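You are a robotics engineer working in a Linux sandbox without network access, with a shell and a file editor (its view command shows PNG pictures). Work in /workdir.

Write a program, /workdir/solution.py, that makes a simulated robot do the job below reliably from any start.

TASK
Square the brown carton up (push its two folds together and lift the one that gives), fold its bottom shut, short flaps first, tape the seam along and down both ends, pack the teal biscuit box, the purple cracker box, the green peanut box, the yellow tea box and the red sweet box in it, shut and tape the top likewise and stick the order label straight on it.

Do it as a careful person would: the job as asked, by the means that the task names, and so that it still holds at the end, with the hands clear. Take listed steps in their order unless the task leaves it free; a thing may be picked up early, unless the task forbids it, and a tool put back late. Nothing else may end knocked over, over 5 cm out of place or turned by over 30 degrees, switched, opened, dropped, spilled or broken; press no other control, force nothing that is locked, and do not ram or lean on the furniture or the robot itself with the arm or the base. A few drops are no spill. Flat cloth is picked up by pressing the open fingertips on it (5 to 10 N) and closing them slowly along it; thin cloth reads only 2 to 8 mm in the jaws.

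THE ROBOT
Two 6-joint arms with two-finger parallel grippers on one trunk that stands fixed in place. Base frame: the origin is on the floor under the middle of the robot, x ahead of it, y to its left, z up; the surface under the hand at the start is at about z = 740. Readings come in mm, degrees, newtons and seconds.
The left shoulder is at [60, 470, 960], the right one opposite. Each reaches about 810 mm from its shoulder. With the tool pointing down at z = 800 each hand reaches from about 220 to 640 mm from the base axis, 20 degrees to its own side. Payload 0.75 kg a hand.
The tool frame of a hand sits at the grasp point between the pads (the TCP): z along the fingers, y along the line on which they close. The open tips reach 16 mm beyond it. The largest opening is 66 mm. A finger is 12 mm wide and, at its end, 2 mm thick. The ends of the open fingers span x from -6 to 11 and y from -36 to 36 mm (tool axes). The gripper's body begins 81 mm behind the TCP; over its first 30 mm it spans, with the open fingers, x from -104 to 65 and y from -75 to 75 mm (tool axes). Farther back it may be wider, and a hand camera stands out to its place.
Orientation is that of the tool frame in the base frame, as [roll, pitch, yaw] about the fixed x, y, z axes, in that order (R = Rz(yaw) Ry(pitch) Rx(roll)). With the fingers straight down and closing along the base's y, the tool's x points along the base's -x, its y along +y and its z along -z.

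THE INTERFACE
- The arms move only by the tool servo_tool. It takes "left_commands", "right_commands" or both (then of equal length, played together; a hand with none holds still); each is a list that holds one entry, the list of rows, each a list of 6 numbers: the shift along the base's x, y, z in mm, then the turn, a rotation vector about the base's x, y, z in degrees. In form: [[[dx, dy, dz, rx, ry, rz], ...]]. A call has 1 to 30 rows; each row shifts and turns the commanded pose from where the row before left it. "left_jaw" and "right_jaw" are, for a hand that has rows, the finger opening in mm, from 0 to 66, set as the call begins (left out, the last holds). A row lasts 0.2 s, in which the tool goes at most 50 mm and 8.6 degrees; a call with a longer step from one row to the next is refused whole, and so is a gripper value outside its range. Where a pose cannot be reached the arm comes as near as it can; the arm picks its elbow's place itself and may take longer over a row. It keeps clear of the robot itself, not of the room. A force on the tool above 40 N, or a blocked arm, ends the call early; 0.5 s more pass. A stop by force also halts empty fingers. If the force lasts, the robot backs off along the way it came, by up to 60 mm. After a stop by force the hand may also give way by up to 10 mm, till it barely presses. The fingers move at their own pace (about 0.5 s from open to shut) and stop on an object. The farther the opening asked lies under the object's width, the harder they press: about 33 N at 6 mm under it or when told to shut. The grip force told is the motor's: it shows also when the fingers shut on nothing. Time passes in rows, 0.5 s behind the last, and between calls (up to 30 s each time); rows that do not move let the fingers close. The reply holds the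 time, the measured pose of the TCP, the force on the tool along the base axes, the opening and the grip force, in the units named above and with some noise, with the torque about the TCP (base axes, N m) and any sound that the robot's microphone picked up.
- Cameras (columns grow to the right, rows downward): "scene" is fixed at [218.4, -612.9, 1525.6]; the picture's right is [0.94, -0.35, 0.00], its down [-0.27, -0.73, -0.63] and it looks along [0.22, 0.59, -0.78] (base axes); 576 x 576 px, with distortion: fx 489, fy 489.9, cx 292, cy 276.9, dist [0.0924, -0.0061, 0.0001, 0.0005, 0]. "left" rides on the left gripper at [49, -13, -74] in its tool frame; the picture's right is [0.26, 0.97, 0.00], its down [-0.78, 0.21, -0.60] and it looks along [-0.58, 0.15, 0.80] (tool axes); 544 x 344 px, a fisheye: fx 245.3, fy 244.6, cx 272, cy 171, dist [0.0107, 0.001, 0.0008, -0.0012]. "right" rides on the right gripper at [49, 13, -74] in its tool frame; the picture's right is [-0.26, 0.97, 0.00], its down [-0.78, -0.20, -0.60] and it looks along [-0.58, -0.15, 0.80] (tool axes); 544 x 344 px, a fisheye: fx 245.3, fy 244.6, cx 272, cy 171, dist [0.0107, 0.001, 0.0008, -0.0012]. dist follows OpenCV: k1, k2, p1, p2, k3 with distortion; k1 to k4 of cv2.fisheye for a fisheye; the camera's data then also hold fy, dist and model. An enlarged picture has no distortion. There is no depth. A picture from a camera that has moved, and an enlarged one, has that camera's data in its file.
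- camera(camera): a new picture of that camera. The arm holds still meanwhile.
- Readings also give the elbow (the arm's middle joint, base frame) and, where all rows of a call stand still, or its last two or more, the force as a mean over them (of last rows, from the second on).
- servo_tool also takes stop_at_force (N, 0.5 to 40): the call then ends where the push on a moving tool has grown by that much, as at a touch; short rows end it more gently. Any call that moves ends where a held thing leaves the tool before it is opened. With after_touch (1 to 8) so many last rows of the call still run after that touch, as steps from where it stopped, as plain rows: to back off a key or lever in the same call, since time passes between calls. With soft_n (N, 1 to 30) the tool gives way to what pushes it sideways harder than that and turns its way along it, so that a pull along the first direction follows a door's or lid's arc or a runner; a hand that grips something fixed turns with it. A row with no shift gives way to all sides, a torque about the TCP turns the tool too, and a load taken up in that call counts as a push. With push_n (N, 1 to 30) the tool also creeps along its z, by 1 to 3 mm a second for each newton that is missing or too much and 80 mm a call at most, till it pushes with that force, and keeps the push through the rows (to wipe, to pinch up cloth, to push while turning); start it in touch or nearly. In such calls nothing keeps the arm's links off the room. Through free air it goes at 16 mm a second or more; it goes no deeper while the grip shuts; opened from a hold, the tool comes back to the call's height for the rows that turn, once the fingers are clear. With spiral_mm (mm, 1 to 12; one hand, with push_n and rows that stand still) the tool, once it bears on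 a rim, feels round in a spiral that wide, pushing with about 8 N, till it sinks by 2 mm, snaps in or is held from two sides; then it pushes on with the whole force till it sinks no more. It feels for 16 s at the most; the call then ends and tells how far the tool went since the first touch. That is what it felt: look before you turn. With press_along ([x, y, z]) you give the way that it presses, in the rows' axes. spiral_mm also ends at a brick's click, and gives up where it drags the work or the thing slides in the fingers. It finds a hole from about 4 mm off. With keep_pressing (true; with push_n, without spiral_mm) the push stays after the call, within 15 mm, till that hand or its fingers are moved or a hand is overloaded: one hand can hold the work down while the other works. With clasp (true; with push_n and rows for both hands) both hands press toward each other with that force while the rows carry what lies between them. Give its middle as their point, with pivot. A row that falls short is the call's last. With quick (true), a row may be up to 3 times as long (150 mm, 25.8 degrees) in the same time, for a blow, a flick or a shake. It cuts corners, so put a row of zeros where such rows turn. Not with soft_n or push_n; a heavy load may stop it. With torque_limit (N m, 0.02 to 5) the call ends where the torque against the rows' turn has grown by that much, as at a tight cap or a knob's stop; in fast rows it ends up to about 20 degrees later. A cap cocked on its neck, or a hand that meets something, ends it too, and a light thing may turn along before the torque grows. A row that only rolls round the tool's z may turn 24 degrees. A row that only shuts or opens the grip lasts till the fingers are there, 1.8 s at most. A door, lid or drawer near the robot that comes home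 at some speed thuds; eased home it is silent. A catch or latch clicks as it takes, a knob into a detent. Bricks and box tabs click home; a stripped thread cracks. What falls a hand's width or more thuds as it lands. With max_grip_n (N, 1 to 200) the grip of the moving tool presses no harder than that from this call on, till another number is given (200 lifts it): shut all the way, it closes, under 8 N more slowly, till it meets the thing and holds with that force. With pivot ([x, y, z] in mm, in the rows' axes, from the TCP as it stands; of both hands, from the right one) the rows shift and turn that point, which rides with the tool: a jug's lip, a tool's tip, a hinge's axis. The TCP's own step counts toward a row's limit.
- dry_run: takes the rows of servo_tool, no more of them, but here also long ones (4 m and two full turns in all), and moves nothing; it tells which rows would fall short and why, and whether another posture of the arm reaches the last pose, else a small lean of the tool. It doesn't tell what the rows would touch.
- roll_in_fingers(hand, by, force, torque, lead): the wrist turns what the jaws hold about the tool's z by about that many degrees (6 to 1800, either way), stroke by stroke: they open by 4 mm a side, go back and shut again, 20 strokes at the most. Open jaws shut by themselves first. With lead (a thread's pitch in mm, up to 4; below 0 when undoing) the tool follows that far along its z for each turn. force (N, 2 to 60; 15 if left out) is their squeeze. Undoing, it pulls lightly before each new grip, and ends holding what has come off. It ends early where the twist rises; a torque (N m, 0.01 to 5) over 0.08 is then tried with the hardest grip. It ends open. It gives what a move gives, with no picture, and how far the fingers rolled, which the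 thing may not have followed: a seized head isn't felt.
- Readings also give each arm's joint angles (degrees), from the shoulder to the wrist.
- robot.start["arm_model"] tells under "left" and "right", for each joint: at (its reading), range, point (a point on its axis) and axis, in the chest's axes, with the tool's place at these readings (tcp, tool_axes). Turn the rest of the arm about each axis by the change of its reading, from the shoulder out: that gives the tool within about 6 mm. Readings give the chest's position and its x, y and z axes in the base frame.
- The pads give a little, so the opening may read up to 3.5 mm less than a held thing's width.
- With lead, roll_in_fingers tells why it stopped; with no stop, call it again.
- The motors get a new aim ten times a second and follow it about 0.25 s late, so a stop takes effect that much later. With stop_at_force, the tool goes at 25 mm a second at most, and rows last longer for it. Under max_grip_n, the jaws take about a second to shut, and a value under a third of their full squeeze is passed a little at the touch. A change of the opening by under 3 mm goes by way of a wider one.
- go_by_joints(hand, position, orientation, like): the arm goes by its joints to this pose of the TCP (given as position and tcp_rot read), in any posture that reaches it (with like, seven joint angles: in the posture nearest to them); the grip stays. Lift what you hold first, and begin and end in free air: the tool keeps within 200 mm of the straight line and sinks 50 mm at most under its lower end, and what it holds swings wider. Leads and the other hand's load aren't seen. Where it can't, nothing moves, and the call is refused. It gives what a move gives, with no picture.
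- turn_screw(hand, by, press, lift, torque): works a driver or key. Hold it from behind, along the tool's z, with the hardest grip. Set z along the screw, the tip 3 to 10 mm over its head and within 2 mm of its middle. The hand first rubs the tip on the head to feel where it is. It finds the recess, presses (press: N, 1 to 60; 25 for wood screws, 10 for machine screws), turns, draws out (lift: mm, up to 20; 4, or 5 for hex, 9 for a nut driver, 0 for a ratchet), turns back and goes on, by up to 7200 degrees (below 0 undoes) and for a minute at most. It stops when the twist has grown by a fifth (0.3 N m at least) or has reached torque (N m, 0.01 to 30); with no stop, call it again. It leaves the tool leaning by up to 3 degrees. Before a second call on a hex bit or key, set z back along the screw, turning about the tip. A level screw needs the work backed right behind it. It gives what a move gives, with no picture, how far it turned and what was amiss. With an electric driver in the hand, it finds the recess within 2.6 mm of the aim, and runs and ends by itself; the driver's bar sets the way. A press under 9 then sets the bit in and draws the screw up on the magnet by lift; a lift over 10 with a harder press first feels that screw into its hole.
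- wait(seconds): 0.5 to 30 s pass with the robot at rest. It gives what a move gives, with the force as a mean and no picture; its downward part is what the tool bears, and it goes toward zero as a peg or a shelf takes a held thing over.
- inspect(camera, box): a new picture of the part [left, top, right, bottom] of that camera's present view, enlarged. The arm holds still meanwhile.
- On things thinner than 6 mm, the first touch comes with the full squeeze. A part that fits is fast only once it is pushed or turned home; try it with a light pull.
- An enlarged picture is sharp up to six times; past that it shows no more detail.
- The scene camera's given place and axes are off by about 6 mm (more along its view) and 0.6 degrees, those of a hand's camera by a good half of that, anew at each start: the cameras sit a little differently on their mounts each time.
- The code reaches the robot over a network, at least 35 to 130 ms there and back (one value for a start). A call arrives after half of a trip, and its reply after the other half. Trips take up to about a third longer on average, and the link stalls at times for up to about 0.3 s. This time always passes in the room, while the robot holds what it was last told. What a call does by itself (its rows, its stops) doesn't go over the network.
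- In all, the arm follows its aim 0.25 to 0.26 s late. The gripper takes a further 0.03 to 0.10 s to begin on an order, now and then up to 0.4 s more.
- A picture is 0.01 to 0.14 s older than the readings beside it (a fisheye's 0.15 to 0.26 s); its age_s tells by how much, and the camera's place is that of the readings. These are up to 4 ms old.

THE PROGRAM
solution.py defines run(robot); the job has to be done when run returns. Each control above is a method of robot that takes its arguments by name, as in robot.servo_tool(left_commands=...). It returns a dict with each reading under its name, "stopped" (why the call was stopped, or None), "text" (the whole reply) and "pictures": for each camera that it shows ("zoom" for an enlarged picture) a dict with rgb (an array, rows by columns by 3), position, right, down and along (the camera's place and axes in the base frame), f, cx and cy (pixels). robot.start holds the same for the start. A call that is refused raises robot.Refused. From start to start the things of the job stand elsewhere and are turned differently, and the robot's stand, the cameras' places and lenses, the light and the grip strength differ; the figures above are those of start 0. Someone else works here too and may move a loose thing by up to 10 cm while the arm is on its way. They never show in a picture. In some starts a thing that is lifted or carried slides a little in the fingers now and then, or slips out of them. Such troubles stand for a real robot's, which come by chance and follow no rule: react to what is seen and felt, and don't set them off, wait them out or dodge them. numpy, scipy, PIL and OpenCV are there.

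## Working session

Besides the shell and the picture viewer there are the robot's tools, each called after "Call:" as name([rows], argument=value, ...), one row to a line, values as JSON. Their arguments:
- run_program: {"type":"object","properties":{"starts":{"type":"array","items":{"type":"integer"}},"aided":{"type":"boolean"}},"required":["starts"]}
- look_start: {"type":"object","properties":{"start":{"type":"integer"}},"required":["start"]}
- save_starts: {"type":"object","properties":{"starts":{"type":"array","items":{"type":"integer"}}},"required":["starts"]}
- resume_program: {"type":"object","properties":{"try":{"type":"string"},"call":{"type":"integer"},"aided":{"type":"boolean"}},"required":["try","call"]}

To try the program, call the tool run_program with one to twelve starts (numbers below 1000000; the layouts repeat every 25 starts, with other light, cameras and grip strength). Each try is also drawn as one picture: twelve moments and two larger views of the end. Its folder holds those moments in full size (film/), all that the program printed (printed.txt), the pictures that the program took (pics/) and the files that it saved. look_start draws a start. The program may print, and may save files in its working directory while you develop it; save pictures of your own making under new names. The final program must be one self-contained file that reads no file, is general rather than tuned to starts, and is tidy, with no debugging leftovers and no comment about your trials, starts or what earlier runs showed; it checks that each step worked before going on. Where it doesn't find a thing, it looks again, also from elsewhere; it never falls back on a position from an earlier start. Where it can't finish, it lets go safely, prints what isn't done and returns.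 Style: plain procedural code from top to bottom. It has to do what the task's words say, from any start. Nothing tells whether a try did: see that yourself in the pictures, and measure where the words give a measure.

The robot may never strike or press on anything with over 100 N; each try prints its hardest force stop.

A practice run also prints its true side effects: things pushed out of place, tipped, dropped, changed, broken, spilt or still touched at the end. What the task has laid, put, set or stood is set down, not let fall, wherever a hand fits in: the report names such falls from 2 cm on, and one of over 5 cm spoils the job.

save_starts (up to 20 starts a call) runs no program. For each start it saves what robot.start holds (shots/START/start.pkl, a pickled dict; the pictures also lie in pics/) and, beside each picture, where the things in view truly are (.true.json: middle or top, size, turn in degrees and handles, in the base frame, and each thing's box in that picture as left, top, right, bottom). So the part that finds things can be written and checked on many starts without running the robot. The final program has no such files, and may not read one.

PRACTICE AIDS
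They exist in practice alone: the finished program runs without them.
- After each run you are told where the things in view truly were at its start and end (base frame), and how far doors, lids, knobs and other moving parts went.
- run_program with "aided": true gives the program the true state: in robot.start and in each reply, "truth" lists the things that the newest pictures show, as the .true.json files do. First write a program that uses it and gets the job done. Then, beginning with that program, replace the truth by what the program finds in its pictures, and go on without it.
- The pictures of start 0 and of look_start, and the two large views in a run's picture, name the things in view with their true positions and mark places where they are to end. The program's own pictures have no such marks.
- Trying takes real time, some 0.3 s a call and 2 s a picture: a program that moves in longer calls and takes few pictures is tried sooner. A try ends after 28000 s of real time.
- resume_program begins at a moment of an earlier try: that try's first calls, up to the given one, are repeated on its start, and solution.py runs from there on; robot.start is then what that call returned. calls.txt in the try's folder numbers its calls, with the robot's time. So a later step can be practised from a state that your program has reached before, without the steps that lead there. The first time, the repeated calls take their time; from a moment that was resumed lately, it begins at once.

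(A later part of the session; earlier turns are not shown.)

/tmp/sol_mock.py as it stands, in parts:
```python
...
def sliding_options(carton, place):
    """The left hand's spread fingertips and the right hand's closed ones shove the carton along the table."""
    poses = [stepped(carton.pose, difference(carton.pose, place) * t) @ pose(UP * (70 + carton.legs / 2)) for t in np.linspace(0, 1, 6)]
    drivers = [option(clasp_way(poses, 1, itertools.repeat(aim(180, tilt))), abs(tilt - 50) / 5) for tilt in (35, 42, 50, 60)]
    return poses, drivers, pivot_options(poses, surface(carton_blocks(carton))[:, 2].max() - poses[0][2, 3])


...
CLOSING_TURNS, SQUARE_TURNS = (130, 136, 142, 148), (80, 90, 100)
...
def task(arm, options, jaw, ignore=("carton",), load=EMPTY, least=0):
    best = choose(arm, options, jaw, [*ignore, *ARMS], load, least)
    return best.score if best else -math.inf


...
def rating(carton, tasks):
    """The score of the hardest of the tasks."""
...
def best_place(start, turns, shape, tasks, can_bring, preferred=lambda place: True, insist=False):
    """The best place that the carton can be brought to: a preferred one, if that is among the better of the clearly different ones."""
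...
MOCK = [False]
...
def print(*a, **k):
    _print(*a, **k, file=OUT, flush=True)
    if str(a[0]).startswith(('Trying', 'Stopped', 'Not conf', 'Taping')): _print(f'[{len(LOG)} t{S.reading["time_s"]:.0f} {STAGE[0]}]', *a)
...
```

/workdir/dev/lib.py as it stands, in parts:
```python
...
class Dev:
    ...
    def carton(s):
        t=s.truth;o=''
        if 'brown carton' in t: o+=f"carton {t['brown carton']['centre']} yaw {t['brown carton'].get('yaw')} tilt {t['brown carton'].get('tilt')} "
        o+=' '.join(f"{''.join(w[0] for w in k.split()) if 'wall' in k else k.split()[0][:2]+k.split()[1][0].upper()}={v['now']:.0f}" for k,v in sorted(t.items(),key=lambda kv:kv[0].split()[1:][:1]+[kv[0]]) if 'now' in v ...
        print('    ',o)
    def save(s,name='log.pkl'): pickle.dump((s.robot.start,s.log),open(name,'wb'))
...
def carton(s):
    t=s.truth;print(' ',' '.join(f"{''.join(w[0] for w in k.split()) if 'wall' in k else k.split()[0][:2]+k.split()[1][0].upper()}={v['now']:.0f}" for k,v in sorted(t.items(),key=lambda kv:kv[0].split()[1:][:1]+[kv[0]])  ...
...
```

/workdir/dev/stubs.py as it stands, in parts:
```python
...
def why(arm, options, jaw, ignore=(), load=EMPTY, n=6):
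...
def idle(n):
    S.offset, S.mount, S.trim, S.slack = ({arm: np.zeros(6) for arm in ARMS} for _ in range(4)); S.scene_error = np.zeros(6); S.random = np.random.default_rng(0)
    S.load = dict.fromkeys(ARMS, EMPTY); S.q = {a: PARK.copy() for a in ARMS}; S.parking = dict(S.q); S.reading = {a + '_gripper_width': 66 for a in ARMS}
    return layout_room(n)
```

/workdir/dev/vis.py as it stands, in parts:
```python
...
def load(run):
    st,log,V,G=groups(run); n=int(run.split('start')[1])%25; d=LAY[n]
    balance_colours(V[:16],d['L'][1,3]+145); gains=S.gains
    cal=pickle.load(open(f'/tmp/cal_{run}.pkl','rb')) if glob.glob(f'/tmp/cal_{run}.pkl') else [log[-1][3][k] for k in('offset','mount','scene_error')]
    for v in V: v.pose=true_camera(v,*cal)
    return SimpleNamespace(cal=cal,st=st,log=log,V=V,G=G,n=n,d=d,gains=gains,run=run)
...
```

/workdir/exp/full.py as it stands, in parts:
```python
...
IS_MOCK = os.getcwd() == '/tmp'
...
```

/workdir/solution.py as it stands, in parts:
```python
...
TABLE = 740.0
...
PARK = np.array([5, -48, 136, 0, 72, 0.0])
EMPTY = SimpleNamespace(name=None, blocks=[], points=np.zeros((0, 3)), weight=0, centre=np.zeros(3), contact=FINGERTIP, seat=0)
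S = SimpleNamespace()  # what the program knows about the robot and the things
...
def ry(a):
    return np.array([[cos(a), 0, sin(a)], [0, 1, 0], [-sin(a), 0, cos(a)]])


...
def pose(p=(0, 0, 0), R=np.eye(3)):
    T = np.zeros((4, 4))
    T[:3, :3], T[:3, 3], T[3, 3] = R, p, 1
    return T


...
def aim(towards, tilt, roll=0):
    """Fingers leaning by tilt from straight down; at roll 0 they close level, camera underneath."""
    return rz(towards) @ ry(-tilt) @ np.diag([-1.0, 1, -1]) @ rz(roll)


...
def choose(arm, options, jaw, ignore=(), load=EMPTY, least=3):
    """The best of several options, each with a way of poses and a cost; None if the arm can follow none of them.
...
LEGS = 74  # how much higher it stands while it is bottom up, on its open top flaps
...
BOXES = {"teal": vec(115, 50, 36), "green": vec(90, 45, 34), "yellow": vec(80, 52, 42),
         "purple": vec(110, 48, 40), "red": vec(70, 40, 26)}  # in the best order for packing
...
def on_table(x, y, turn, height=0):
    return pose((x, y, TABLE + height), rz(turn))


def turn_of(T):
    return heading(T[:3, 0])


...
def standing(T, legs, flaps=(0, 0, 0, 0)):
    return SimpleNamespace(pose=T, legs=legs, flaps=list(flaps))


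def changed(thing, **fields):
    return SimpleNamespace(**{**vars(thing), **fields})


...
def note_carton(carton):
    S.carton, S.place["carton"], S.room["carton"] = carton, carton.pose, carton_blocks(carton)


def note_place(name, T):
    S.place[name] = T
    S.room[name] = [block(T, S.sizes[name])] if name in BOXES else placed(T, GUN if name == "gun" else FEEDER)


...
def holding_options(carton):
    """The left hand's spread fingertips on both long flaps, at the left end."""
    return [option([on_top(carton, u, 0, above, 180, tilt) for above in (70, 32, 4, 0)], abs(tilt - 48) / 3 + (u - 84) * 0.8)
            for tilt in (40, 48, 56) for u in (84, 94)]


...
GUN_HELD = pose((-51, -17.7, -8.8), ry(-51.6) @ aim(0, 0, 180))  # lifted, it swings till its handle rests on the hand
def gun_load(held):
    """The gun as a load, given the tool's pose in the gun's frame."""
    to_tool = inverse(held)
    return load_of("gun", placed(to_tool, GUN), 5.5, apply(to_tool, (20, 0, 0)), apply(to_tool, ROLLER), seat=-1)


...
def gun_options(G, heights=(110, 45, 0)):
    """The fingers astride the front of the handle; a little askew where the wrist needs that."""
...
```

```bash
cd /workdir; ls runs/085_start216/pics | grep png | tail -n 40 | tr '\n' ' '; echo; ls runs/085_start220/pics | grep png | tail -n 16 | tr '\n' ' '; echo; sed -n 1,192p src/35_find.py
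```

```text
208_right.png 216_zoom.png 218_left.png 220_right.png 232_zoom.png 235_right.png 254_zoom.png 256_right.png 257_zoom.png 259_right.png 262_zoom.png 264_left.png 266_right.png 271_zoom.png 273_left.png 275_right.png 290_zoom.png 292_right.png 294_zoom.png 296_left.png 298_right.png 305_zoom.png 307_left.png 309_right.png 319_zoom.png 321_right.png 323_zoom.png 325_left.png 327_right.png 334_zoom.png 336_left.png 338_right.png 347_zoom.png 349_right.png 351_zoom.png 353_left.png 355_right.png 361_zoom.png 363_left.png 365_right.png 
663_zoom.png 665_left.png 667_right.png 674_zoom.png 676_left.png 678_right.png 681_zoom.png 683_left.png 684_zoom.png 686_left.png 688_right.png 695_zoom.png 697_left.png 699_right.png 713_zoom.png 715_right.png 


# ---------------------------------------------------------------- finding the things

NEARBY, ANYWHERE, TABLE_MIDDLE = (112, 112), (240, 600), vec(500, -130)
RIVAL_HANDICAP, TAPE_CONTRAST = 5, 0.16


def grid(xs, ys, z=0.0):
    return np.array(list(itertools.product(xs, ys, [z])), float)


def box_model(name, size):
    body = [block(np.eye(4), size)]
    skin = np.vstack([surface([block(np.eye(4), size - 8 * (np.arange(3) != k))], 11) for k in range(3)])
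    skin = skin[(np.abs(skin) > size / 2 - 1).any(1) & (skin[:, 2] > 1 - size[2] / 2)]
    return model_of(body, outline(body, 5), (name, (0.75, -0.25), skin), ("card", (-0.4, 0.05), skin))


def label_model(on_feeder=True):
    paper = [block(np.eye(4), (*LABEL, 0.2))]
    white = ("white", (0.4, -0.3), grid(np.linspace(-52, 52, 9), np.linspace(-34, 34, 6), 0.1))
    dark = ("dark", (0.5, -0.5), np.vstack([grid(np.linspace(-15, 75, 9), (-47, 47)), grid((66, 76), np.linspace(-36, 36, 6))]))
    return model_of(paper, outline(paper, 6), *[white, dark][:1 + on_feeder])


def gun_model():
    top, handle = ROLL + UP * 23, GUN[4]
    edges = np.vstack([ring(top, 54, 48), ring(top, 38, 48), outline([handle], 8)])
    red = np.vstack([ring(top, 31, 16)[:, 0], ring(top, 20, 8)[:, 0], grid(np.linspace(-145, -42, 12), (-22, -13), 15)])
    return model_of([handle, *(block(b.pose, (100, 41, 48)) for b in GUN[:4])], edges, ("red", (1, -0.5), red))


def carton_model(carton):
    """The outlines of its sheets of card, without a lying carton's creases and a shut carton's seam, which hardly show."""
    blocks = carton_blocks(changed(carton, pose=np.eye(4)))
    edges = np.vstack([rectangle(b.pose @ pose((b.half[0], 0, 0), ry(90)), b.half[[2, 1]], 9) for b in blocks])
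    u, v, _ = np.abs(edges[:, 0].T)
    if carton.legs is None:
        faint = np.isclose(u, HEIGHT / 2 - 4)
    else:
        faint = (v < 6) & (u < HALF_LONG - 6) & is_shut(carton)
    return model_of(blocks, edges[~faint], ("card", (0.03, -0.3), surface(blocks, 45)))


def best_of(fits):
    return max(fits, key=lambda found: found.score)


def spot_box(name, sights, guess, span, doubt):
    """In doubt, the box may also have tipped on to its long side or its end. Glare may take the colour out of it."""
    fits = []
    for size in BOXES[name][[[0, 1, 2], [0, 2, 1], [2, 1, 0]]] if doubt else [S.sizes[name]]:
        found = fit(sights, box_model(name, size), on_table(*guess[:2, 3], turn_of(guess), size[2] / 2), (*span, 90))
        fits.append(changed(found, size=size, score=found.score * (1 if (size == S.sizes[name]).all() else 0.77)))
    best = best_of(fits)
    (edges, _), (colour, in_view), _ = best.parts
    coloured = colour > 0.18 or edges > 0.55 and not moved(S.place[name], best.pose)
    if seen := best.score > 15 and edges > 0.33 and coloured and in_view > 0.22 * doubt:
        S.sizes[name] = best.size
        note_place(name, best.pose)
    return seen


def moved(before, after, limit=14):
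    return norm(difference(before, after) / (limit, limit, 4, 1, 1, limit / 2)) > 1


def flaps_stand_out(sights, carton):
    """Whether the edges that rise above the carton's top show well. The edges of tape look much like those of gaping flaps."""
    model = carton_model(carton)
    edges = model.parts[0][2]
    raised = model_of(model.blocks, edges[edges[:, 0, 2] > carton.legs + HEIGHT + 12])
    return appraise(sights, raised, carton.pose)[0][0] > 0.37


def likeliest_carton(sights, guess, span, rivals, trust):
    """The carton is where and as it was noted, unless another place or one of the rival states fits clearly better."""
    def fitted(carton, span=None, handicap=RIVAL_HANDICAP):
        model = carton_model(carton)
        found = fit(sights, model, fit(sights, model, carton.pose, (*span, 30)).pose if span else carton.pose, (10, 10, 2), 5)
        return changed(found, carton=changed(carton, pose=found.pose), score=found.score - handicap)

    near, far = (fitted(changed(S.carton, pose=guess), within, 0) for within in (None, span))
    gap = norm(difference(near.pose, far.pose) * (1, 1, 1, 0, 0, 3)) / 25
    best = noted = near if max(near.score, near.score * min(trust, 1 + gap ** 2)) > far.score else far
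    for other in rivals:
        if other.legs is None or other.legs != best.carton.legs or other.flaps == S.carton.flaps:
            best = best_of([best, fitted(changed(other, pose=shifted(other.pose, (guess - S.carton.pose)[:3, 3])), span)])
        elif (found := fitted(changed(other, pose=best.pose))).score > best.score:
            best = found if not is_shut(S.carton) or flaps_stand_out(sights, found.carton) else best
    for change in (8, 4, 2) if best is not noted and best.carton.legs is None else ():
        best = best_of([best] + [fitted(changed(best.carton, angle=a)) for a in best.carton.angle + vec(-change, change) if a >= 7])
    return best


def spot(name, views, span=NEARBY, doubt=False, trust=1.5):
    """Notes where the views show the thing, if they do so within this span of its last place. Tells whether they do.

    In doubt, the carton may also be in one of the rival states. The boxes and the carton lie to the left of the gun.
    """
    sights, guess = sights_of(views, name), S.place[name]
    if span == ANYWHERE:
        y, across = (TABLE_MIDDLE[1], span[1]) if name in ("label", "gun") else (S.middle + 100, 340)
        guess, span = pose((TABLE_MIDDLE[0], y, guess[2, 3]), guess[:3, :3]), (span[0], across)
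    if name in BOXES:
        return spot_box(name, sights, guess, span, doubt)
    if name == "carton":
        found = likeliest_carton(sights, guess, span, S.rivals * doubt, trust)
        if seen := found.score > 10 and found.parts[0][0] > 0.26 and found.parts[1][0] > 0.7:
            note_carton(found.carton)
            S.rivals = [] if doubt else S.rivals
        return seen
    found = fit(sights, gun_model() if name == "gun" else label_model(), guess, (*span, 40))
    if seen := found.score > 12 and found.parts[0][0] > 0.42 and found.parts[1][0] > 0.3:
        note_place(name, found.pose)
    return seen


def middle_of(name):
    return np.mean([b.pose[:3, 3] for b in carton_blocks(S.carton)], 0) if name == "carton" else S.place[name][:3, 3]


def views_near(name):
    """New pictures of the thing. A camera right at the carton's wall sees too little of it."""
    views = views_of(middle_of(name), {"carton": 560, "gun": 480}.get(name, 330))
    return [view for view in views if name != "carton" or distances(view.pose[None, :3, 3], stacked(carton_blocks(S.carton))).min() > 70]


def top_of(name):
    middle = middle_of(name)
    return vec(*middle[:2], surface(S.room.get(name, []))[:, 2].max(initial=middle[2]))


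def find(name):
    """Finds the thing near its last place or else, with a hand's camera, anywhere on the table.

    If the carton is not as expected, the idle arms get out of the way and it is looked at from above as well.
    """
    expected, rivals = S.carton, S.rivals
    places = [top_of(name)] + [vec(480, S.middle + y, TABLE) for y in (0, 220, -220)]
    seen = spot(name, views_near(name), NEARBY, True)
    if name == "carton" and not (seen and alike(S.carton, expected)):
        S.rivals = rivals
        fall_back_on(expected)
        park(*idle_arms())
        seen = spot(name, views_near(name) + peer(top_of(name), UP), NEARBY, True)
    more_views = (peer(at, UP) + [look("scene")] for at in places)
    if not (seen or any(spot(name, views, span, True) for views in more_views for span in (NEARBY, ANYWHERE))):
        raise Trouble(f"{title(name)} was not found")
    S.mislaid.discard(name)


def fall_back_on(expected):
    """Till a better look, the carton is as expected, but the arms also keep clear of where it seemed to be."""
    blocks = S.room["carton"]
    note_carton(expected)
    S.room["carton"] += blocks
    S.mislaid.add("carton")


def alike(carton, other):
    same_state = vars(changed(carton, pose=None)) == vars(changed(other, pose=None))
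    return same_state and norm(difference(carton.pose, other.pose) / (28, 28, 4, 1, 1, 9)) < 1


def title(name):
    return f"the {name} box" if name in BOXES else f"the {name}"


def look_again(name, limit=14):
    """Someone may have moved the thing while the hand was on its way. Returns the small correction that its pose needs.

    If a clear look has since shown that it had not moved the last time, the arms are only in the cameras' way.
    """
    expected, carton, views = S.place[name], S.carton, views_near(name)
    confirmed = name in S.doubted and not moved(S.doubted.pop(name), expected)
    if spot(name, views, trust=3):
        if not moved(expected, S.place[name], limit):
            return S.place[name] @ inverse(expected)
    elif all(in_sight(sight, surface(S.room[name])).mean() < 0.4 for sight in sights_of(views, name)):
        return np.eye(4)
    if confirmed:
        note_carton(carton) if name == "carton" else note_place(name, expected)
        return np.eye(4)
    S.doubted[name] = expected
    S.mislaid.add(name)
    if name == "carton":
        fall_back_on(carton)
    raise Trouble(f"{title(name)} is not where it was")
```

View /workdir/runs/085_start216/film.png

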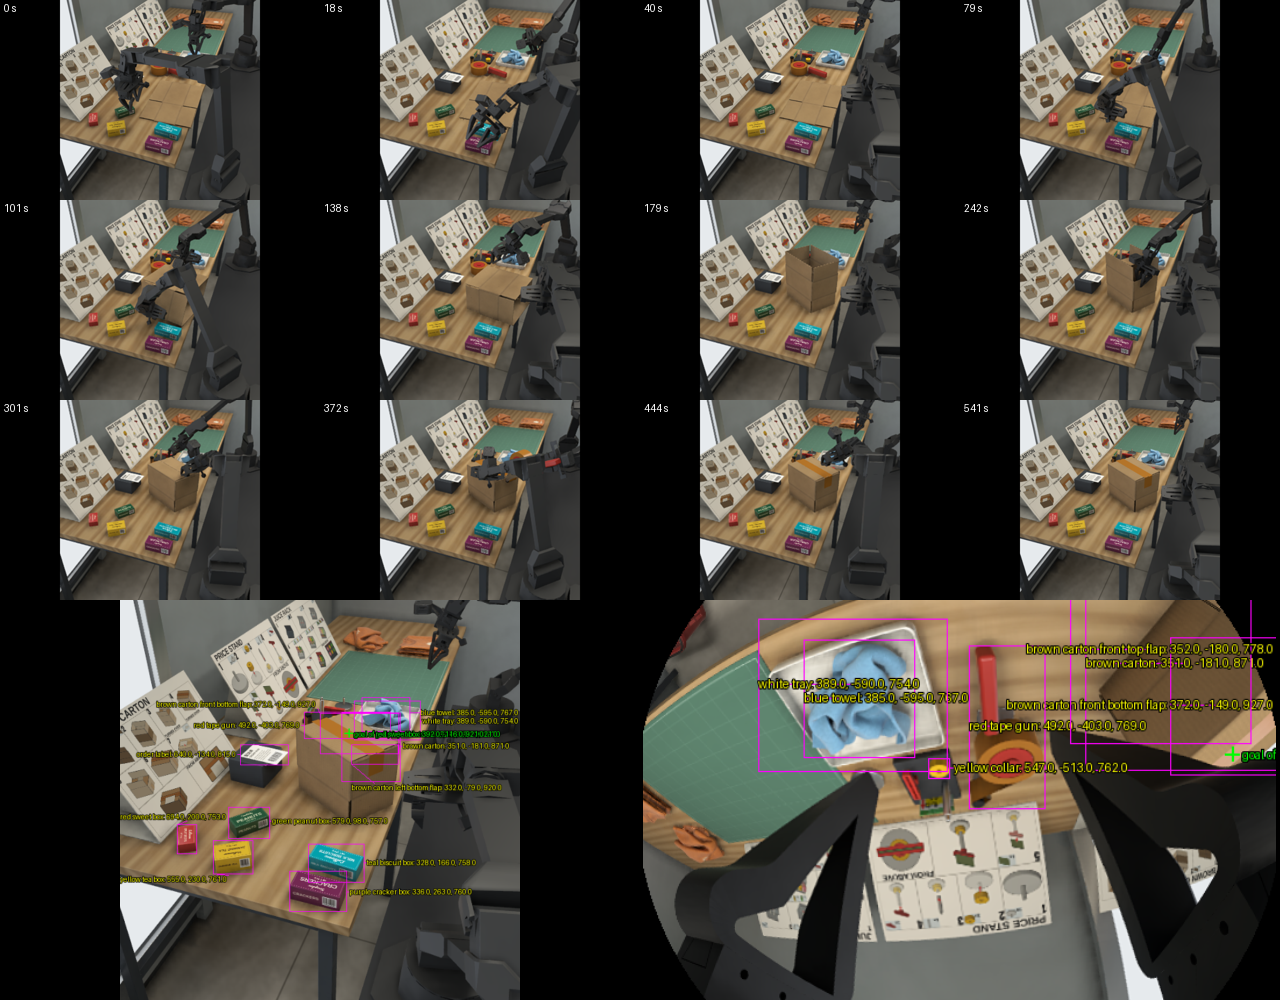

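View /workdir/runs/085_start220/film.png

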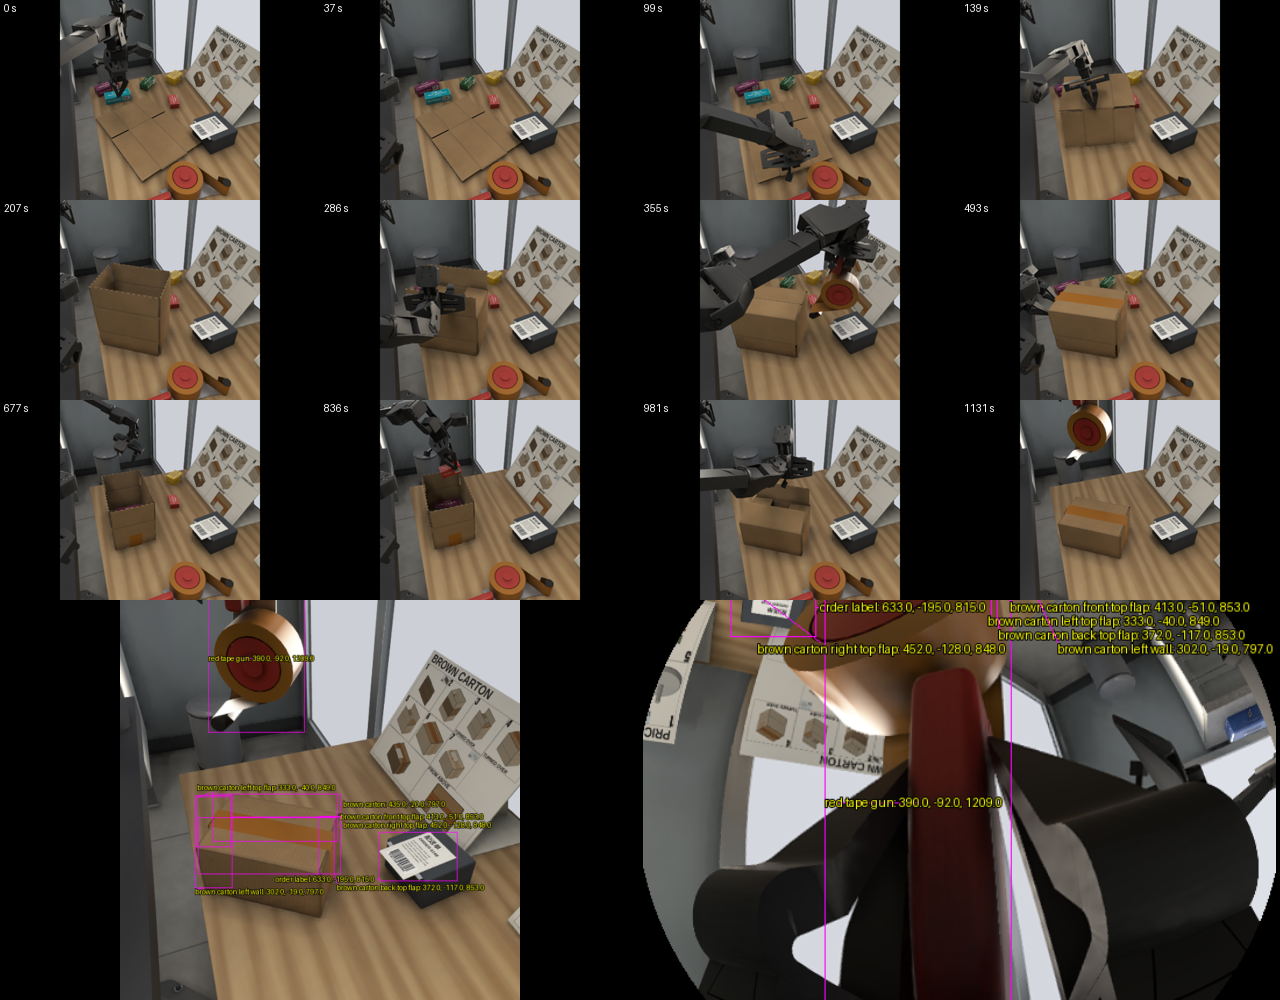

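```bash
cd /workdir; grep -n "def layout_room" -A42 exp/*.py tools/*.py | head -90; grep -n "def note_neighbours" -A22 src/*.py; grep -n "^GUN\b\|^GUN =" -A6 src/30_things.py; grep -n "def note_place" -A14 src/*.py
```

```text
src/30_things.py:89:def note_neighbours():
src/30_things.py-90-    """The things of another job stand to the right of the gun: a low tray in front, taller parts behind it."""
src/30_things.py-91-    y = S.place["gun"][1, 3]
src/30_things.py-92-    S.room["neighbours"] = [between((200, -1200, 700), (900, y - 90, 792)), between((480, -1200, 700), (900, y - 108, 862))]
15:GUN = [block(pose(ROLL - UP * 2, rz(a)), (106, 42, 54)) for a in (0, 45, 90, 135)] + [
16-    between((-154, -28, -15), (-33, -7, 15)), between((129, -62, -29), (153, -24, 29)), between((60, -55, -29), (135, -20, 25))]
17-FEEDER = [between((-36, -58, -75), (88, 58, 0)), between((-57, -38, -2), (0, 38, 0))]  # in the label's frame, which overhangs at -x
18-
19-
20-def on_table(x, y, turn, height=0):
21-    return pose((x, y, TABLE + height), rz(turn))
src/30_things.py:84:def note_place(name, T):
src/30_things.py-85-    S.place[name] = T
src/30_things.py-86-    S.room[name] = [block(T, S.sizes[name])] if name in BOXES else placed(T, GUN if name == "gun" else FEEDER)
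src/30_things.py-87-
src/30_things.py-88-
src/30_things.py-89-def note_neighbours():
src/30_things.py-90-    """The things of another job stand to the right of the gun: a low tray in front, taller parts behind it."""
src/30_things.py-91-    y = S.place["gun"][1, 3]
src/30_things.py-92-    S.room["neighbours"] = [between((200, -1200, 700), (900, y - 90, 792)), between((480, -1200, 700), (900, y - 108, 862))]
```

```bash
cd /workdir; cat tools/mock2.py | head -120; python3 - <<'E'
import json,glob
for n in (16,19,20):
    for f in sorted(glob.glob(f'shots/{n}/**/*scene*.true.json',recursive=True))[:1]:
        d=json.load(open(f))
        d=d if isinstance(d,list) else d.get('things',d)
        for t in d:
            print(n,{k:v for k,v in t.items() if k!='box'} if isinstance(t,dict) and any(w in str(t.get('name')) for w in('gun','label','tray','collar')) else '',end='')
        print()
E
```

```text
"""runs solution.py against a kinematic stand-in"""
import sys,os,copy,pickle;import numpy as np;os.chdir('/tmp')
g={};exec(compile(open(os.environ.get('SOL','/workdir/solution.py')).read(),os.environ.get('SOL','/workdir/solution.py'),'exec'),g);g['MOCK'][0]=True
from types import SimpleNamespace;G=SimpleNamespace(**g);S=G.S
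class Robot:
    Refused=KeyError
    def __init__(s):
        s.start=pickle.load(open(f'/workdir/shots/{sys.argv[1] if len(sys.argv)>1 else 2}/start.pkl','rb'));s.r=s.start;s.t=0;s.n=0;s.pics=dict(s.start['pictures'])
        s.q={a:np.delete(np.array(s.r[a+'_joint angles']),2) for a in G.ARMS};s.cmd={a:G.forward(a,s.q[a]) for a in G.ARMS};s.jaw={a:66 for a in G.ARMS}
    def sync(s,S,log):
        s.r=S.reading;s.cmd=copy.deepcopy(S.command);s.q={a:G.nearest(a,s.cmd[a],S.q[a]) for a in G.ARMS};s.n=len(log);s.jaw={a:s.r[a+'_gripper_width'] for a in G.ARMS}
    def reply(s):
        r={k:v for k,v in s.r.items() if k not in('truth','pictures')};r['stopped']=None;r['text']='';r['time_s']=round(s.t,1);r['pictures']={}
        for a in G.ARMS:
            q=S.q[a]-S.offset[a];T=G.forward(a,q)
            r[a+'_position']=list(T[:3,3]);r[a+'_tcp_rot']=list(G.Rotation.from_matrix(T[:3,:3]).as_euler('xyz',degrees=True));r[a+'_joint angles']=list(np.insert(q,2,0));r[a+'_gripper_width']=s.jaw[a]
        return r
    def servo_tool(s,**k):
        s.n+=1;seq={a:[s.q[a]] for a in G.ARMS}
        for a in G.ARMS:
            s.jaw[a]=k.get(a+'_jaw',s.jaw[a]) if k.get(a+'_jaw')!=0 else g['mock_width'](a);rows=k.get(a+'_commands',[[]])[0];worst=99;q5=99;jump=0
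            for w in rows:
                assert np.linalg.norm(w[:3])<=50 and np.linalg.norm(w[3:])<=8.6
                s.cmd[a]=G.stepped(s.cmd[a],np.array(w));q=G.nearest(a,s.cmd[a],s.q[a])
                if q is None: worst=-99;continue
                jump=max(jump,np.abs(q-s.q[a]).max());s.q[a]=q;worst=min(worst,G.margin(q),72-q[1]);q5=min(q5,abs(q[4]));seq[a].append(q)
            if rows: n=len(rows)
            if worst<2 or jump>20: print(f'!! call {s.n} {a} margin {worst:.0f} q5 {q5:.0f} jump {jump:.0f}',s.q[a],s.cmd[a][:3,3])
        s.t+=.2*n+.6
        if 'check_rows' in g: g['check_rows'](s.n,seq,s.jaw)
        return s.reply()
    def go_by_joints(s,hand,position,orientation,like):
        s.n+=1;s.cmd[hand]=G.pose(position,G.Rotation.from_euler('xyz',orientation,degrees=True).as_matrix());s.q[hand]=G.nearest(hand,s.cmd[hand],np.delete(np.array(like),2));return s.reply()
    def wait(s,seconds): s.n+=1;s.t+=seconds;return s.reply()
    def camera(s,camera,**k): s.n+=1;return {'pictures':{camera:s.pics[camera],'zoom':s.pics[camera]},'stopped':None,'text':''}
    inspect=camera
R=Robot();g['run'](R);print('mock ok, time',round(R.t),'calls',R.n)
16 16 16 16 16 16 16 16 {'name': 'order label', 'centre': [640.0, -134.0, 815.0], 'size': [76.0, 114.0, 0.0], 'yaw': -93.0, 'tilt': 0, 'foot_top_z': [814.0, 816.0]}16 16 16 16 16 16 16 16 
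19 19 19 19 19 19 19 19 {'name': 'order label', 'centre': [683.0, -130.0, 815.0], 'size': [76.0, 114.0, 0.0], 'yaw': -103.0, 'tilt': 0, 'foot_top_z': [814.0, 816.0]}19 19 19 19 19 19 19 19 
20 20 20 20 20 20 20 20 {'name': 'order label', 'centre': [633.0, -195.0, 815.0], 'size': [76.0, 114.0, 0.0], 'yaw': -83.0, 'tilt': 0, 'foot_top_z': [814.0, 816.0]}20 20 20 20 20 20 20 20 
```

```bash
cd /workdir; grep -rn "def layout_room" . --include=*.py | head -3; f=$(grep -rln "def layout_room" src exp tools | head -1); grep -n "def layout_room" -A32 $f; cat tools/build.py; cat exp/full.py | head -30; python3 - <<'E'
import json,glob
for n in (16,19,20):
    seen={}
    for f in sorted(glob.glob(f'/workdir/shots/{n}/**/*.true.json',recursive=True)):
        d=json.load(open(f))
        d=d if isinstance(d,list) else d.get('things',d)
        for t in d:
            if any(w in str(t.get('name')) for w in('gun','tray','collar')): seen[t['name']]=(t['centre'],t.get('yaw'))
    print(n,seen)
E
```

```text
./dev/stubs.py:56:def layout_room(n):
./runs/081_start146/solution.py:2810:def layout_room(n):
./runs/075_start2/solution.py:1909:def layout_room(n):
"""build.py [exp file]: solution.py = src/* (+ dev tail + experiment)"""
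import sys,glob
src=''.join(open(f).read() for f in sorted(glob.glob('/workdir/src/*.py')))
if len(sys.argv)>1: src+=open('/workdir/dev/tail.py').read()+open('/workdir/dev/stubs.py').read()+'\n\n'+open(sys.argv[1]).read()
open('/workdir/solution.py','w').write(src)
import traceback, time, os
IS_MOCK = os.getcwd() == '/tmp'
OUT = open(f'/tmp/mm{sys.argv[1]}' if IS_MOCK else 'marks.txt', 'w')
CAP = 1750
_print = print
def print(*a, **k):
    _print(*a, **k, file=OUT, flush=True)
    if str(a[0]).startswith(('Trying', 'Stopped', 'Not conf', 'Taping')): _print(f'[{len(LOG)} t{S.reading["time_s"]:.0f} {STAGE[0]}]', *a)
class Cap(Exception): pass
_call2 = call
def call(name, **kw):
    r = _call2(name, **kw)
    if (r.get('time_s', 0) > CAP or time.process_time() > 600) and not CAPPED: CAPPED.append(1); raise Cap()
    return r
CAPPED = []
def tagged(tag):
    if not MOCK[0]: LOG[-1][3]['tag'] = tag
def state(c): return f"{c.pose[:2, 3].round()} h{turn_of(c.pose):.0f} " + (f'angle {c.angle:.0f}' if c.legs is None else f'legs {c.legs} {[round(a) for a in c.flaps]}')
if IS_MOCK:
    def find_everything():
        layout_room(int(sys.argv[1])); S.scene = look('scene'); choose_parking(S.scene.pose[:3, 3], S.middle); both(*S.parking.values())
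    def spot(name, views, span=NEARBY, doubt=False, trust=1.5):
        if name == 'carton': S.rivals = []
        return span != (14, 14)
    def sights_of(*a): return []
    def views_of(point, size): S.robot.t += 1.2; return []
    def measure_gun(): S.robot.t += 1.2
    def tape_fault(): return None
    def lies_in_carton(name, views): return True
    def label_is_straight(): return True
16 {}
19 {}
20 {}
```

```bash
cd /workdir; sed -n 40,90p dev/stubs.py; sed -n 30,75p exp/full.py; grep -n "def peer" -A30 src/*.py; grep -n "def holding_options" -A32 src/60_flaps.py
```

```text
        P = np.array(best); c = {name: min(clearance(arm, q, stacked(b), jaw, load) for q in best) for name, b in room.items() if name not in ignore}
        out.append((min(ease(best), 8) + min(8, *c.values()), f"{k}: ease {ease(best):.0f} q {P.min(0).round().astype(int)}..{P.max(0).round().astype(int)} " + ' '.join(f'{a} {b:.0f}' for a, b in c.items() if b < 16)))
    for e, t in sorted(out, key=lambda x: -x[0])[:n]: print('   ', t)
_approach = approach
def approach(arm, options, jaw, what, ignore=(), least=3):
    try: return _approach(arm, options, jaw, what, ignore, least)
    except Trouble as e:
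        if 'cannot get at' in str(e): why(arm, options, jaw, ignore, S.load[arm])
        raise
def true_tube():
    walls = {k: v for k, v in TRUTH.items() if k.endswith('wall')}
    k, b = next(iter(walls.items())); ax = vec(*b['axis']); yaw = heading(ax if ax[0] > 0 else -ax)
    angle = 180 - b['now'] if k == 'back wall' else b['now']
    if 'brown carton' in TRUTH: return lying(on_table(*TRUTH['brown carton']['centre'][:2], TRUTH['brown carton']['yaw'] + 90), angle)
    y = {'back wall': -150 * cos(angle), 'left wall': 110 - 75 * cos(angle) + 1.75 * sin(angle), 'right wall': -110 - 75 * cos(angle) - 1.75 * sin(angle)}[k]
    return lying(on_table(*b['centre'][:2], yaw) @ pose((0, -y, 0)), angle)
def layout_room(n):
    d = pickle.load(open('/workdir/dev/layouts.pkl', 'rb'))[n % 25]
    S.room, S.place, S.sizes, S.packed, S.rivals, S.mislaid, S.home, S.doubts = furniture(), {}, dict(BOXES), [], [], set(), {}, []
    for k, T in d['boxes'].items(): note_place(k, T)
    note_place('label', d['L']); note_place('gun', d['G']); note_neighbours(); note_carton(lying(d['F'], 2))
    S.leftmost = max(surface(S.room[k])[:, 1].max() for k in BOXES) - 20; S.doubted = {}; S.blocked = 0; S.middle = d['L'][1, 3] + 145
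    return d
def idle(n):
    S.offset, S.mount, S.trim, S.slack = ({arm: np.zeros(6) for arm in ARMS} for _ in range(4)); S.scene_error = np.zeros(6); S.random = np.random.default_rng(0)
    S.load = dict.fromkeys(ARMS, EMPTY); S.q = {a: PARK.copy() for a in ARMS}; S.parking = dict(S.q); S.reading = {a + '_gripper_width': 66 for a in ARMS}
    return layout_room(n)
    def label_is_straight(): return True
    def touch_down(t): return dict.fromkeys(t, 0)
    FD = [400]
    def finger_distance():
        FD[0] -= 3
        return FD[0]
else:
    _spot, _fit, _measure_gun, _tape_shows, _colour_area, _calibrate = spot, fit, measure_gun, tape_shows, colour_area, calibrate
    FITS = []
    def fit(*a, **k):
        r = _fit(*a, **k); FITS.append(r); return r
    def calibrate(views):
        b = _calibrate(views); print('inliers', np.bincount(b.view[b.errors < 1.2])); return b
    def spot(name, views, span=NEARBY, doubt=False, trust=1.5):
        FITS.clear(); t0 = time.process_time(); before = S.place[name]; r = _spot(name, views, span, doubt, trust); tagged(name); b = max(FITS, key=lambda f: (f.pose is S.place[name], f.score))
        o = f"  <{len(LOG)}> {name} {''.join(v.camera[0] for v in views[:4])} {'ok' if r else 'NO'} {[round(f.score) for f in FITS]} {' '.join(f'{p[0]:.2f}/{p[1]:.1f}' for p in b.parts)} "
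        o += state(S.carton) if name == 'carton' else f"{S.place[name][:2, 3].round()} h{turn_of(S.place[name]):.0f}" + ((' END' if on_end(name) else ' SIDE') if name in BOXES and S.sizes[name][2] != BOXES[name][2] else '')
        d = difference(before, S.place[name]); o += f' moved {d[0]:.0f},{d[1]:.0f},{d[5]:.0f}'
        try:
            c = true_carton() if name == 'carton' else None; T = c.pose if c else true_place(name); d = difference(T, S.place[name])
            o += f' err {d[0]:.0f},{d[1]:.0f},{wrap(d[5], 180):.1f}' + (' TRUE' + state(c).split(']', 1)[1] if c else '')
        except Exception: pass
        print(o, f'{time.process_time() - t0:.1f}s'); return r
    def measure_gun():
        try: _measure_gun()
        finally: tagged('held gun'); b = FITS[-1]; print(f'  <{len(LOG)}> held gun', round(b.score), b.parts, S.held[:3, 3], 'beta', round(heading((-S.held[2, 2], S.held[0, 2]))))
    def tape_shows(view, face, start, end):
        r = _tape_shows(view, face, start, end); print('     tape', view.camera, face[:3, 3].round(), r and round(r, 2)); return r
    def colour_area(view, kind, T, half):
        r = _colour_area(view, kind, T, half); print('     area', view.camera, kind, round(r)); return r
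    _lis = label_is_straight
    def label_is_straight():
        r = _lis(); b = FITS[-1]; print('label', r, b.score, b.parts, apply(inverse(S.carton.pose), b.pose[:3, 3]), round(turn_of(b.pose) - turn_of(S.carton.pose), 1)); return r
def logged(name):
    f = globals()[name]
    def g(*a, **k):
        print(f'== {name} {[x for x in a if isinstance(x, (str, int))]} call {len(LOG)} t {S.reading["time_s"]:.0f} cpu {time.process_time():.0f}')
        STAGE[0] = name
        r = f(*a, **k)
        if name == 'pull_box': print('   -> pulled to', S.place[a[1]][:2, 3], round(turn_of(S.place[a[1]])))
        if name.endswith('place'): print('   ->', r[:2, 3], round(turn_of(r)))
        return r
    globals()[name] = g
STAGE = ['']
for name in ('square_up clear_left_fold drag_tube stand_up best_place fold_short_flap fold_long_flap hold_flaps fetch_gun tape_seam put_gun_back turn_over slide_carton tow_carton bend_out '
             'pack_box pick_box put_box pull_box peel_label lay_label smooth_label recover peer').split(): logged(name)
src/20_calib.py:231:def peer(point, normal):
src/20_calib.py-232-    """Pictures of the point from nearby: one, from the idle hand that gets the best view of it, or none."""
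src/20_calib.py-233-    ranked = [(best.score, arm, best.first) for arm in idle_arms()
src/20_calib.py-234-              if (best := choose(arm, viewing_options(arm, point, normal), 66, least=14))]
src/20_calib.py-235-    if not ranked:
src/20_calib.py-236-        return []
src/20_calib.py-237-    _, arm, q = max(ranked)
src/20_calib.py-238-    travel(arm, q, 66)
src/20_calib.py-239-    call("wait", seconds=0.5)
src/20_calib.py-240-    view = look(arm)
src/20_calib.py-241-    park(arm)
src/20_calib.py-242-    return [view]
99:def holding_options(carton):
100-    """The left hand's spread fingertips on both long flaps, at the left end."""
101-    return [option([on_top(carton, u, 0, above, 180, tilt) for above in (70, 32, 4, 0)], abs(tilt - 48) / 3 + (u - 84) * 0.8)
102-            for tilt in (40, 48, 56) for u in (84, 94)]
103-
104-
105-def hold_flaps():
106-    way = close_in("left", "carton", holding_options(S.carton), 62, "the long flaps").way
107-    run_way("left", way[1])
108-    settle("left")
109-    run_way("left", [way[2], pressing(way[3], -UP * 18)], speed=10)
110-    run_way("right", [goal("right"), shifted(goal("right"), UP * 40 - S.carton.pose[:3, 0] * 20)], speed=15)
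111-    note_carton(changed(S.carton, flaps=[90] * 4))
112-    mark("held")
```

```bash
cd /workdir; cp solution.py /tmp/fallback_085.py; python3 tools/build.py exp/full.py; cp solution.py /tmp/dev.py; cp /tmp/fallback_085.py solution.py
cat > /tmp/t1.py <<'E'
import sys,os
os.chdir('/tmp'); sys.argv=['x','16']
exec(open('/tmp/dev.py').read().replace("OUT = open(f'/tmp/mm{sys.argv[1]}' if IS_MOCK else 'marks.txt', 'w')","OUT=sys.stdout"))
MOCK[0]=True
for n in (16,20):
    d=idle(n); G=d['G']; print(n,'gun',G[:3,3].round(),round(turn_of(G)))
    if n==16:
        c=standing(on_table(392,-116,148),LEGS); note_carton(changed(c,flaps=[90]*4))
        for place in (G, on_table(492,-403,-2,G[2,3]-TABLE)):
            note_place('gun',place)
            for hold in (0,1):
                S.q['left']=PARK.copy()
                if hold: S.q['left']=choose('left',holding_options(S.carton),62,['carton']).last
                b=choose('right',gun_options(place),50,['gun'])
                print(place[:2,3],hold,b and b.score)
                if not b: why('right',gun_options(place),50,['gun'],EMPTY)
    else:
        c=standing(on_table(392,-84,144),0); note_carton(changed(c,flaps=[90]*4))
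        for k in BOXES: del S.room[k]
        del S.room['gun']
        for name,held in (('seat',GUN_HELD),*((f'b{b}',pose((-51,-17.7,-8.8),ry(-b)@aim(0,0,180))) for b in (45,56,60,65))):
            L=gun_load(held)
            b=choose('right',gun_options(G,(115,75)),22,(),L,-3); print(name,b and b.score)
            if not b: why('right',gun_options(G,(115,75)),22,(),L)
E
python3 /tmp/t1.py; sed -n 28,41p dev/stubs.py
```

```text
16 gun [ 522. -369.  769.] -15
[ 521.5 -368.7] 0 23.008972825545555
[ 521.5 -368.7] 1 23.008972825545555
[ 492. -403.] 0 8.0931088458054
[ 492. -403.] 1 8.0931088458054
20 gun [ 480. -380.  769.] 10
seat 22.211261917586587
b45 22.347792055228773
b56 11.689533135107883
b60 None
    11: ease 8 q [  15    1  135  -78    9 -147]..[  15    8  137  -40   14 -108] table -7
    9: ease 17 q [  17    1  134  -76   13 -134]..[  17    8  136  -47   18 -105] table -7
    10: ease 25 q [  19    2  133  -73   17 -125]..[  19    9  135  -51   22 -102] table -7
    4: ease 13 q [  16    1  134  -68   12 -136]..[  16    8  136  -40   17 -107] table -8
    3: ease 5 q [  14    1  134  -65    8 -151]..[  14    7  136  -30   14 -116] table -8
    8: ease 14 q [  4   1 134  40  12 106]..[  4   8 136  68  17 135] table -14
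b65 None
    11: ease 8 q [  15    1  135  -78    9 -147]..[  15    8  137  -40   14 -108] table -21
    9: ease 17 q [  17    1  134  -76   13 -134]..[  17    8  136  -47   18 -105] table -21
    10: ease 25 q [  19    2  133  -73   17 -125]..[  19    9  135  -51   22 -102] table -21 neighbours 15
    4: ease 13 q [  16    1  134  -68   12 -136]..[  16    8  136  -40   17 -107] table -23
    3: ease 5 q [  14    1  134  -65    8 -151]..[  14    7  136  -30   14 -116] table -23
    8: ease 14 q [  4   1 134  40  12 106]..[  4   8 136  68  17 135] table -28
    for name, blocks in S.room.items():
        if (name in BOXES or name == 'gun') and distances(p, stacked(blocks)).min() < -3: return 22 if name == 'gun' else BOXES[name][1] - 2
    return 0
def why(arm, options, jaw, ignore=(), load=EMPTY, n=6):
    other = ARMS[arm == 'left']; room = {**S.room, other: arm_blocks(other, S.q[other], opening(other))}; out = []
    for k, o in enumerate(options):
        best = None
        for q in solutions(arm, o.way[0]):
            path = follow(arm, q, o.way)
            if path and (best is None or ease(path) > ease(best)): best = path
        if best is None:
            out.append((-99, f'{k}: no path; reachable ' + ''.join('y' if solutions(arm, T) else 'n' for T in o.way))); continue
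        P = np.array(best); c = {name: min(clearance(arm, q, stacked(b), jaw, load) for q in best) for name, b in room.items() if name not in ignore}
        out.append((min(ease(best), 8) + min(8, *c.values()), f"{k}: ease {ease(best):.0f} q {P.min(0).round().astype(int)}..{P.max(0).round().astype(int)} " + ' '.join(f'{a} {b:.0f}' for a, b in c.items() if b < 16)))
```

View /workdir/runs/085_start220/pics/699_right.png

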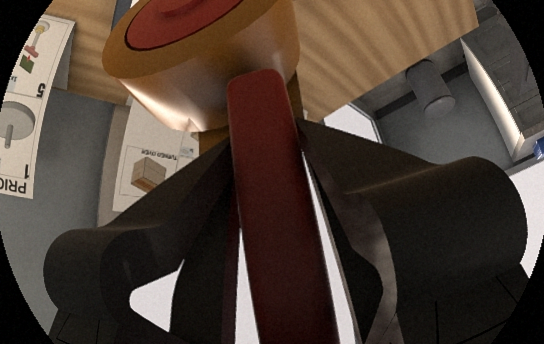

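```bash
cd /workdir; sed -n 225,280p runs/085_start216/calls.txt | awk '{printf "%s:%s:%s ",$1,$2,substr($4,1,3)}'; echo; ls runs/085_start216/film
python3 - <<'E'
from PIL import Image
fs=['216_zoom','232_zoom','254_zoom','257_zoom','262_zoom','271_zoom','256_right','259_right']
im=Image.new('RGB',(1600,800))
for k,f in enumerate(fs):
    a=Image.open(f'/workdir/runs/085_start216/pics/{f}.png').convert('RGB'); a.thumbnail((400,400)); im.paste(a,(k%4*400,k//4*400))
im.save('/tmp/m216.png')
E
cat > /tmp/t2.py <<'E'
import sys,os
os.chdir('/tmp'); sys.argv=['x','19']
exec(open('/tmp/dev.py').read().replace("OUT = open(f'/tmp/mm{sys.argv[1]}' if IS_MOCK else 'marks.txt', 'w')","OUT=sys.stdout"))
MOCK[0]=True
d=idle(19)
for k in BOXES: del S.room[k]
for x,y,h in ((404,-208,138),(400,-212,140),(408,-204,136)):
    note_carton(changed(standing(on_table(x,y,h),0),flaps=[90]*4))
    S.q['left']=PARK.copy()
    print('rating',rating(S.carton,labelling_tasks))
    place=best_place(S.carton.pose,SQUARE_TURNS+(110,120),(0,S.carton.flaps),labelling_tasks,functools.partial(can_slide,S.carton))
    poses,drivers,pivots=sliding_options(S.carton,place)
    print(task('left',drivers,60),task('right',pivots,0,least=3))
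    b=choose('left',drivers,60,['carton'],least=0); S.q['left']=b.first
    r=choose('right',pivots,0,['carton'],least=0); print('right',r and r.score)
    if not r: why('right',pivots,0,['carton'])
E
python3 /tmp/t2.py
```

```text
225:415.9:wai 226:416.0:cam 227:420.1:ser 228:420.2:ins 229:421.2:wai 230:421.3:cam 231:422.4:wai 232:422.5:cam 233:424.3:ser 234:425.3:ser 235:427.1:ser 236:428.4:ser 237:428.5:ins 238:429.6:wai 239:429.7:cam 240:430.8:wai 241:430.9:cam 242:433.3:ser 243:435.3:ser 244:436.5:ser 245:437.3:go_ 246:438.1:go_ 247:438.9:go_ 248:439.6:go_ 249:440.4:go_ 250:442.0:ser 251:444.1:ser 252:447.4:ser 253:448.1:go_ 254:448.9:go_ 255:449.0:ins 256:450.1:wai 257:450.2:cam 258:454.2:ser 259:454.3:ins 260:455.4:wai 261:455.4:cam 262:456.5:wai 263:456.6:cam 264:458.4:ser 265:459.4:ser 266:460.1:ser 267:460.9:ser 268:462.7:ser 269:464.1:ser 270:464.2:ins 271:465.3:wai 272:465.4:cam 273:466.5:wai 274:466.5:cam 275:469.2:ser 276:471.2:ser 277:472.5:ser 278:474.5:ser 279:477.6:ser 280:478.9:ser 
00_0s.png
01_18s.png
02_40s.png
03_79s.png
04_101s.png
05_138s.png
06_179s.png
07_242s.png
08_301s.png
09_372s.png
10_444s.png
11_541s.png
rating -infTraceback (most recent call last):
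  File "/tmp/t2.py", line 11, in <module>
    place=best_place(S.carton.pose,SQUARE_TURNS+(110,120),(0,S.carton.flaps),labelling_tasks,functools.partial(can_slide,S.carton))
  File "<string>", line 3067, in g
KeyError: 'time_s'
```

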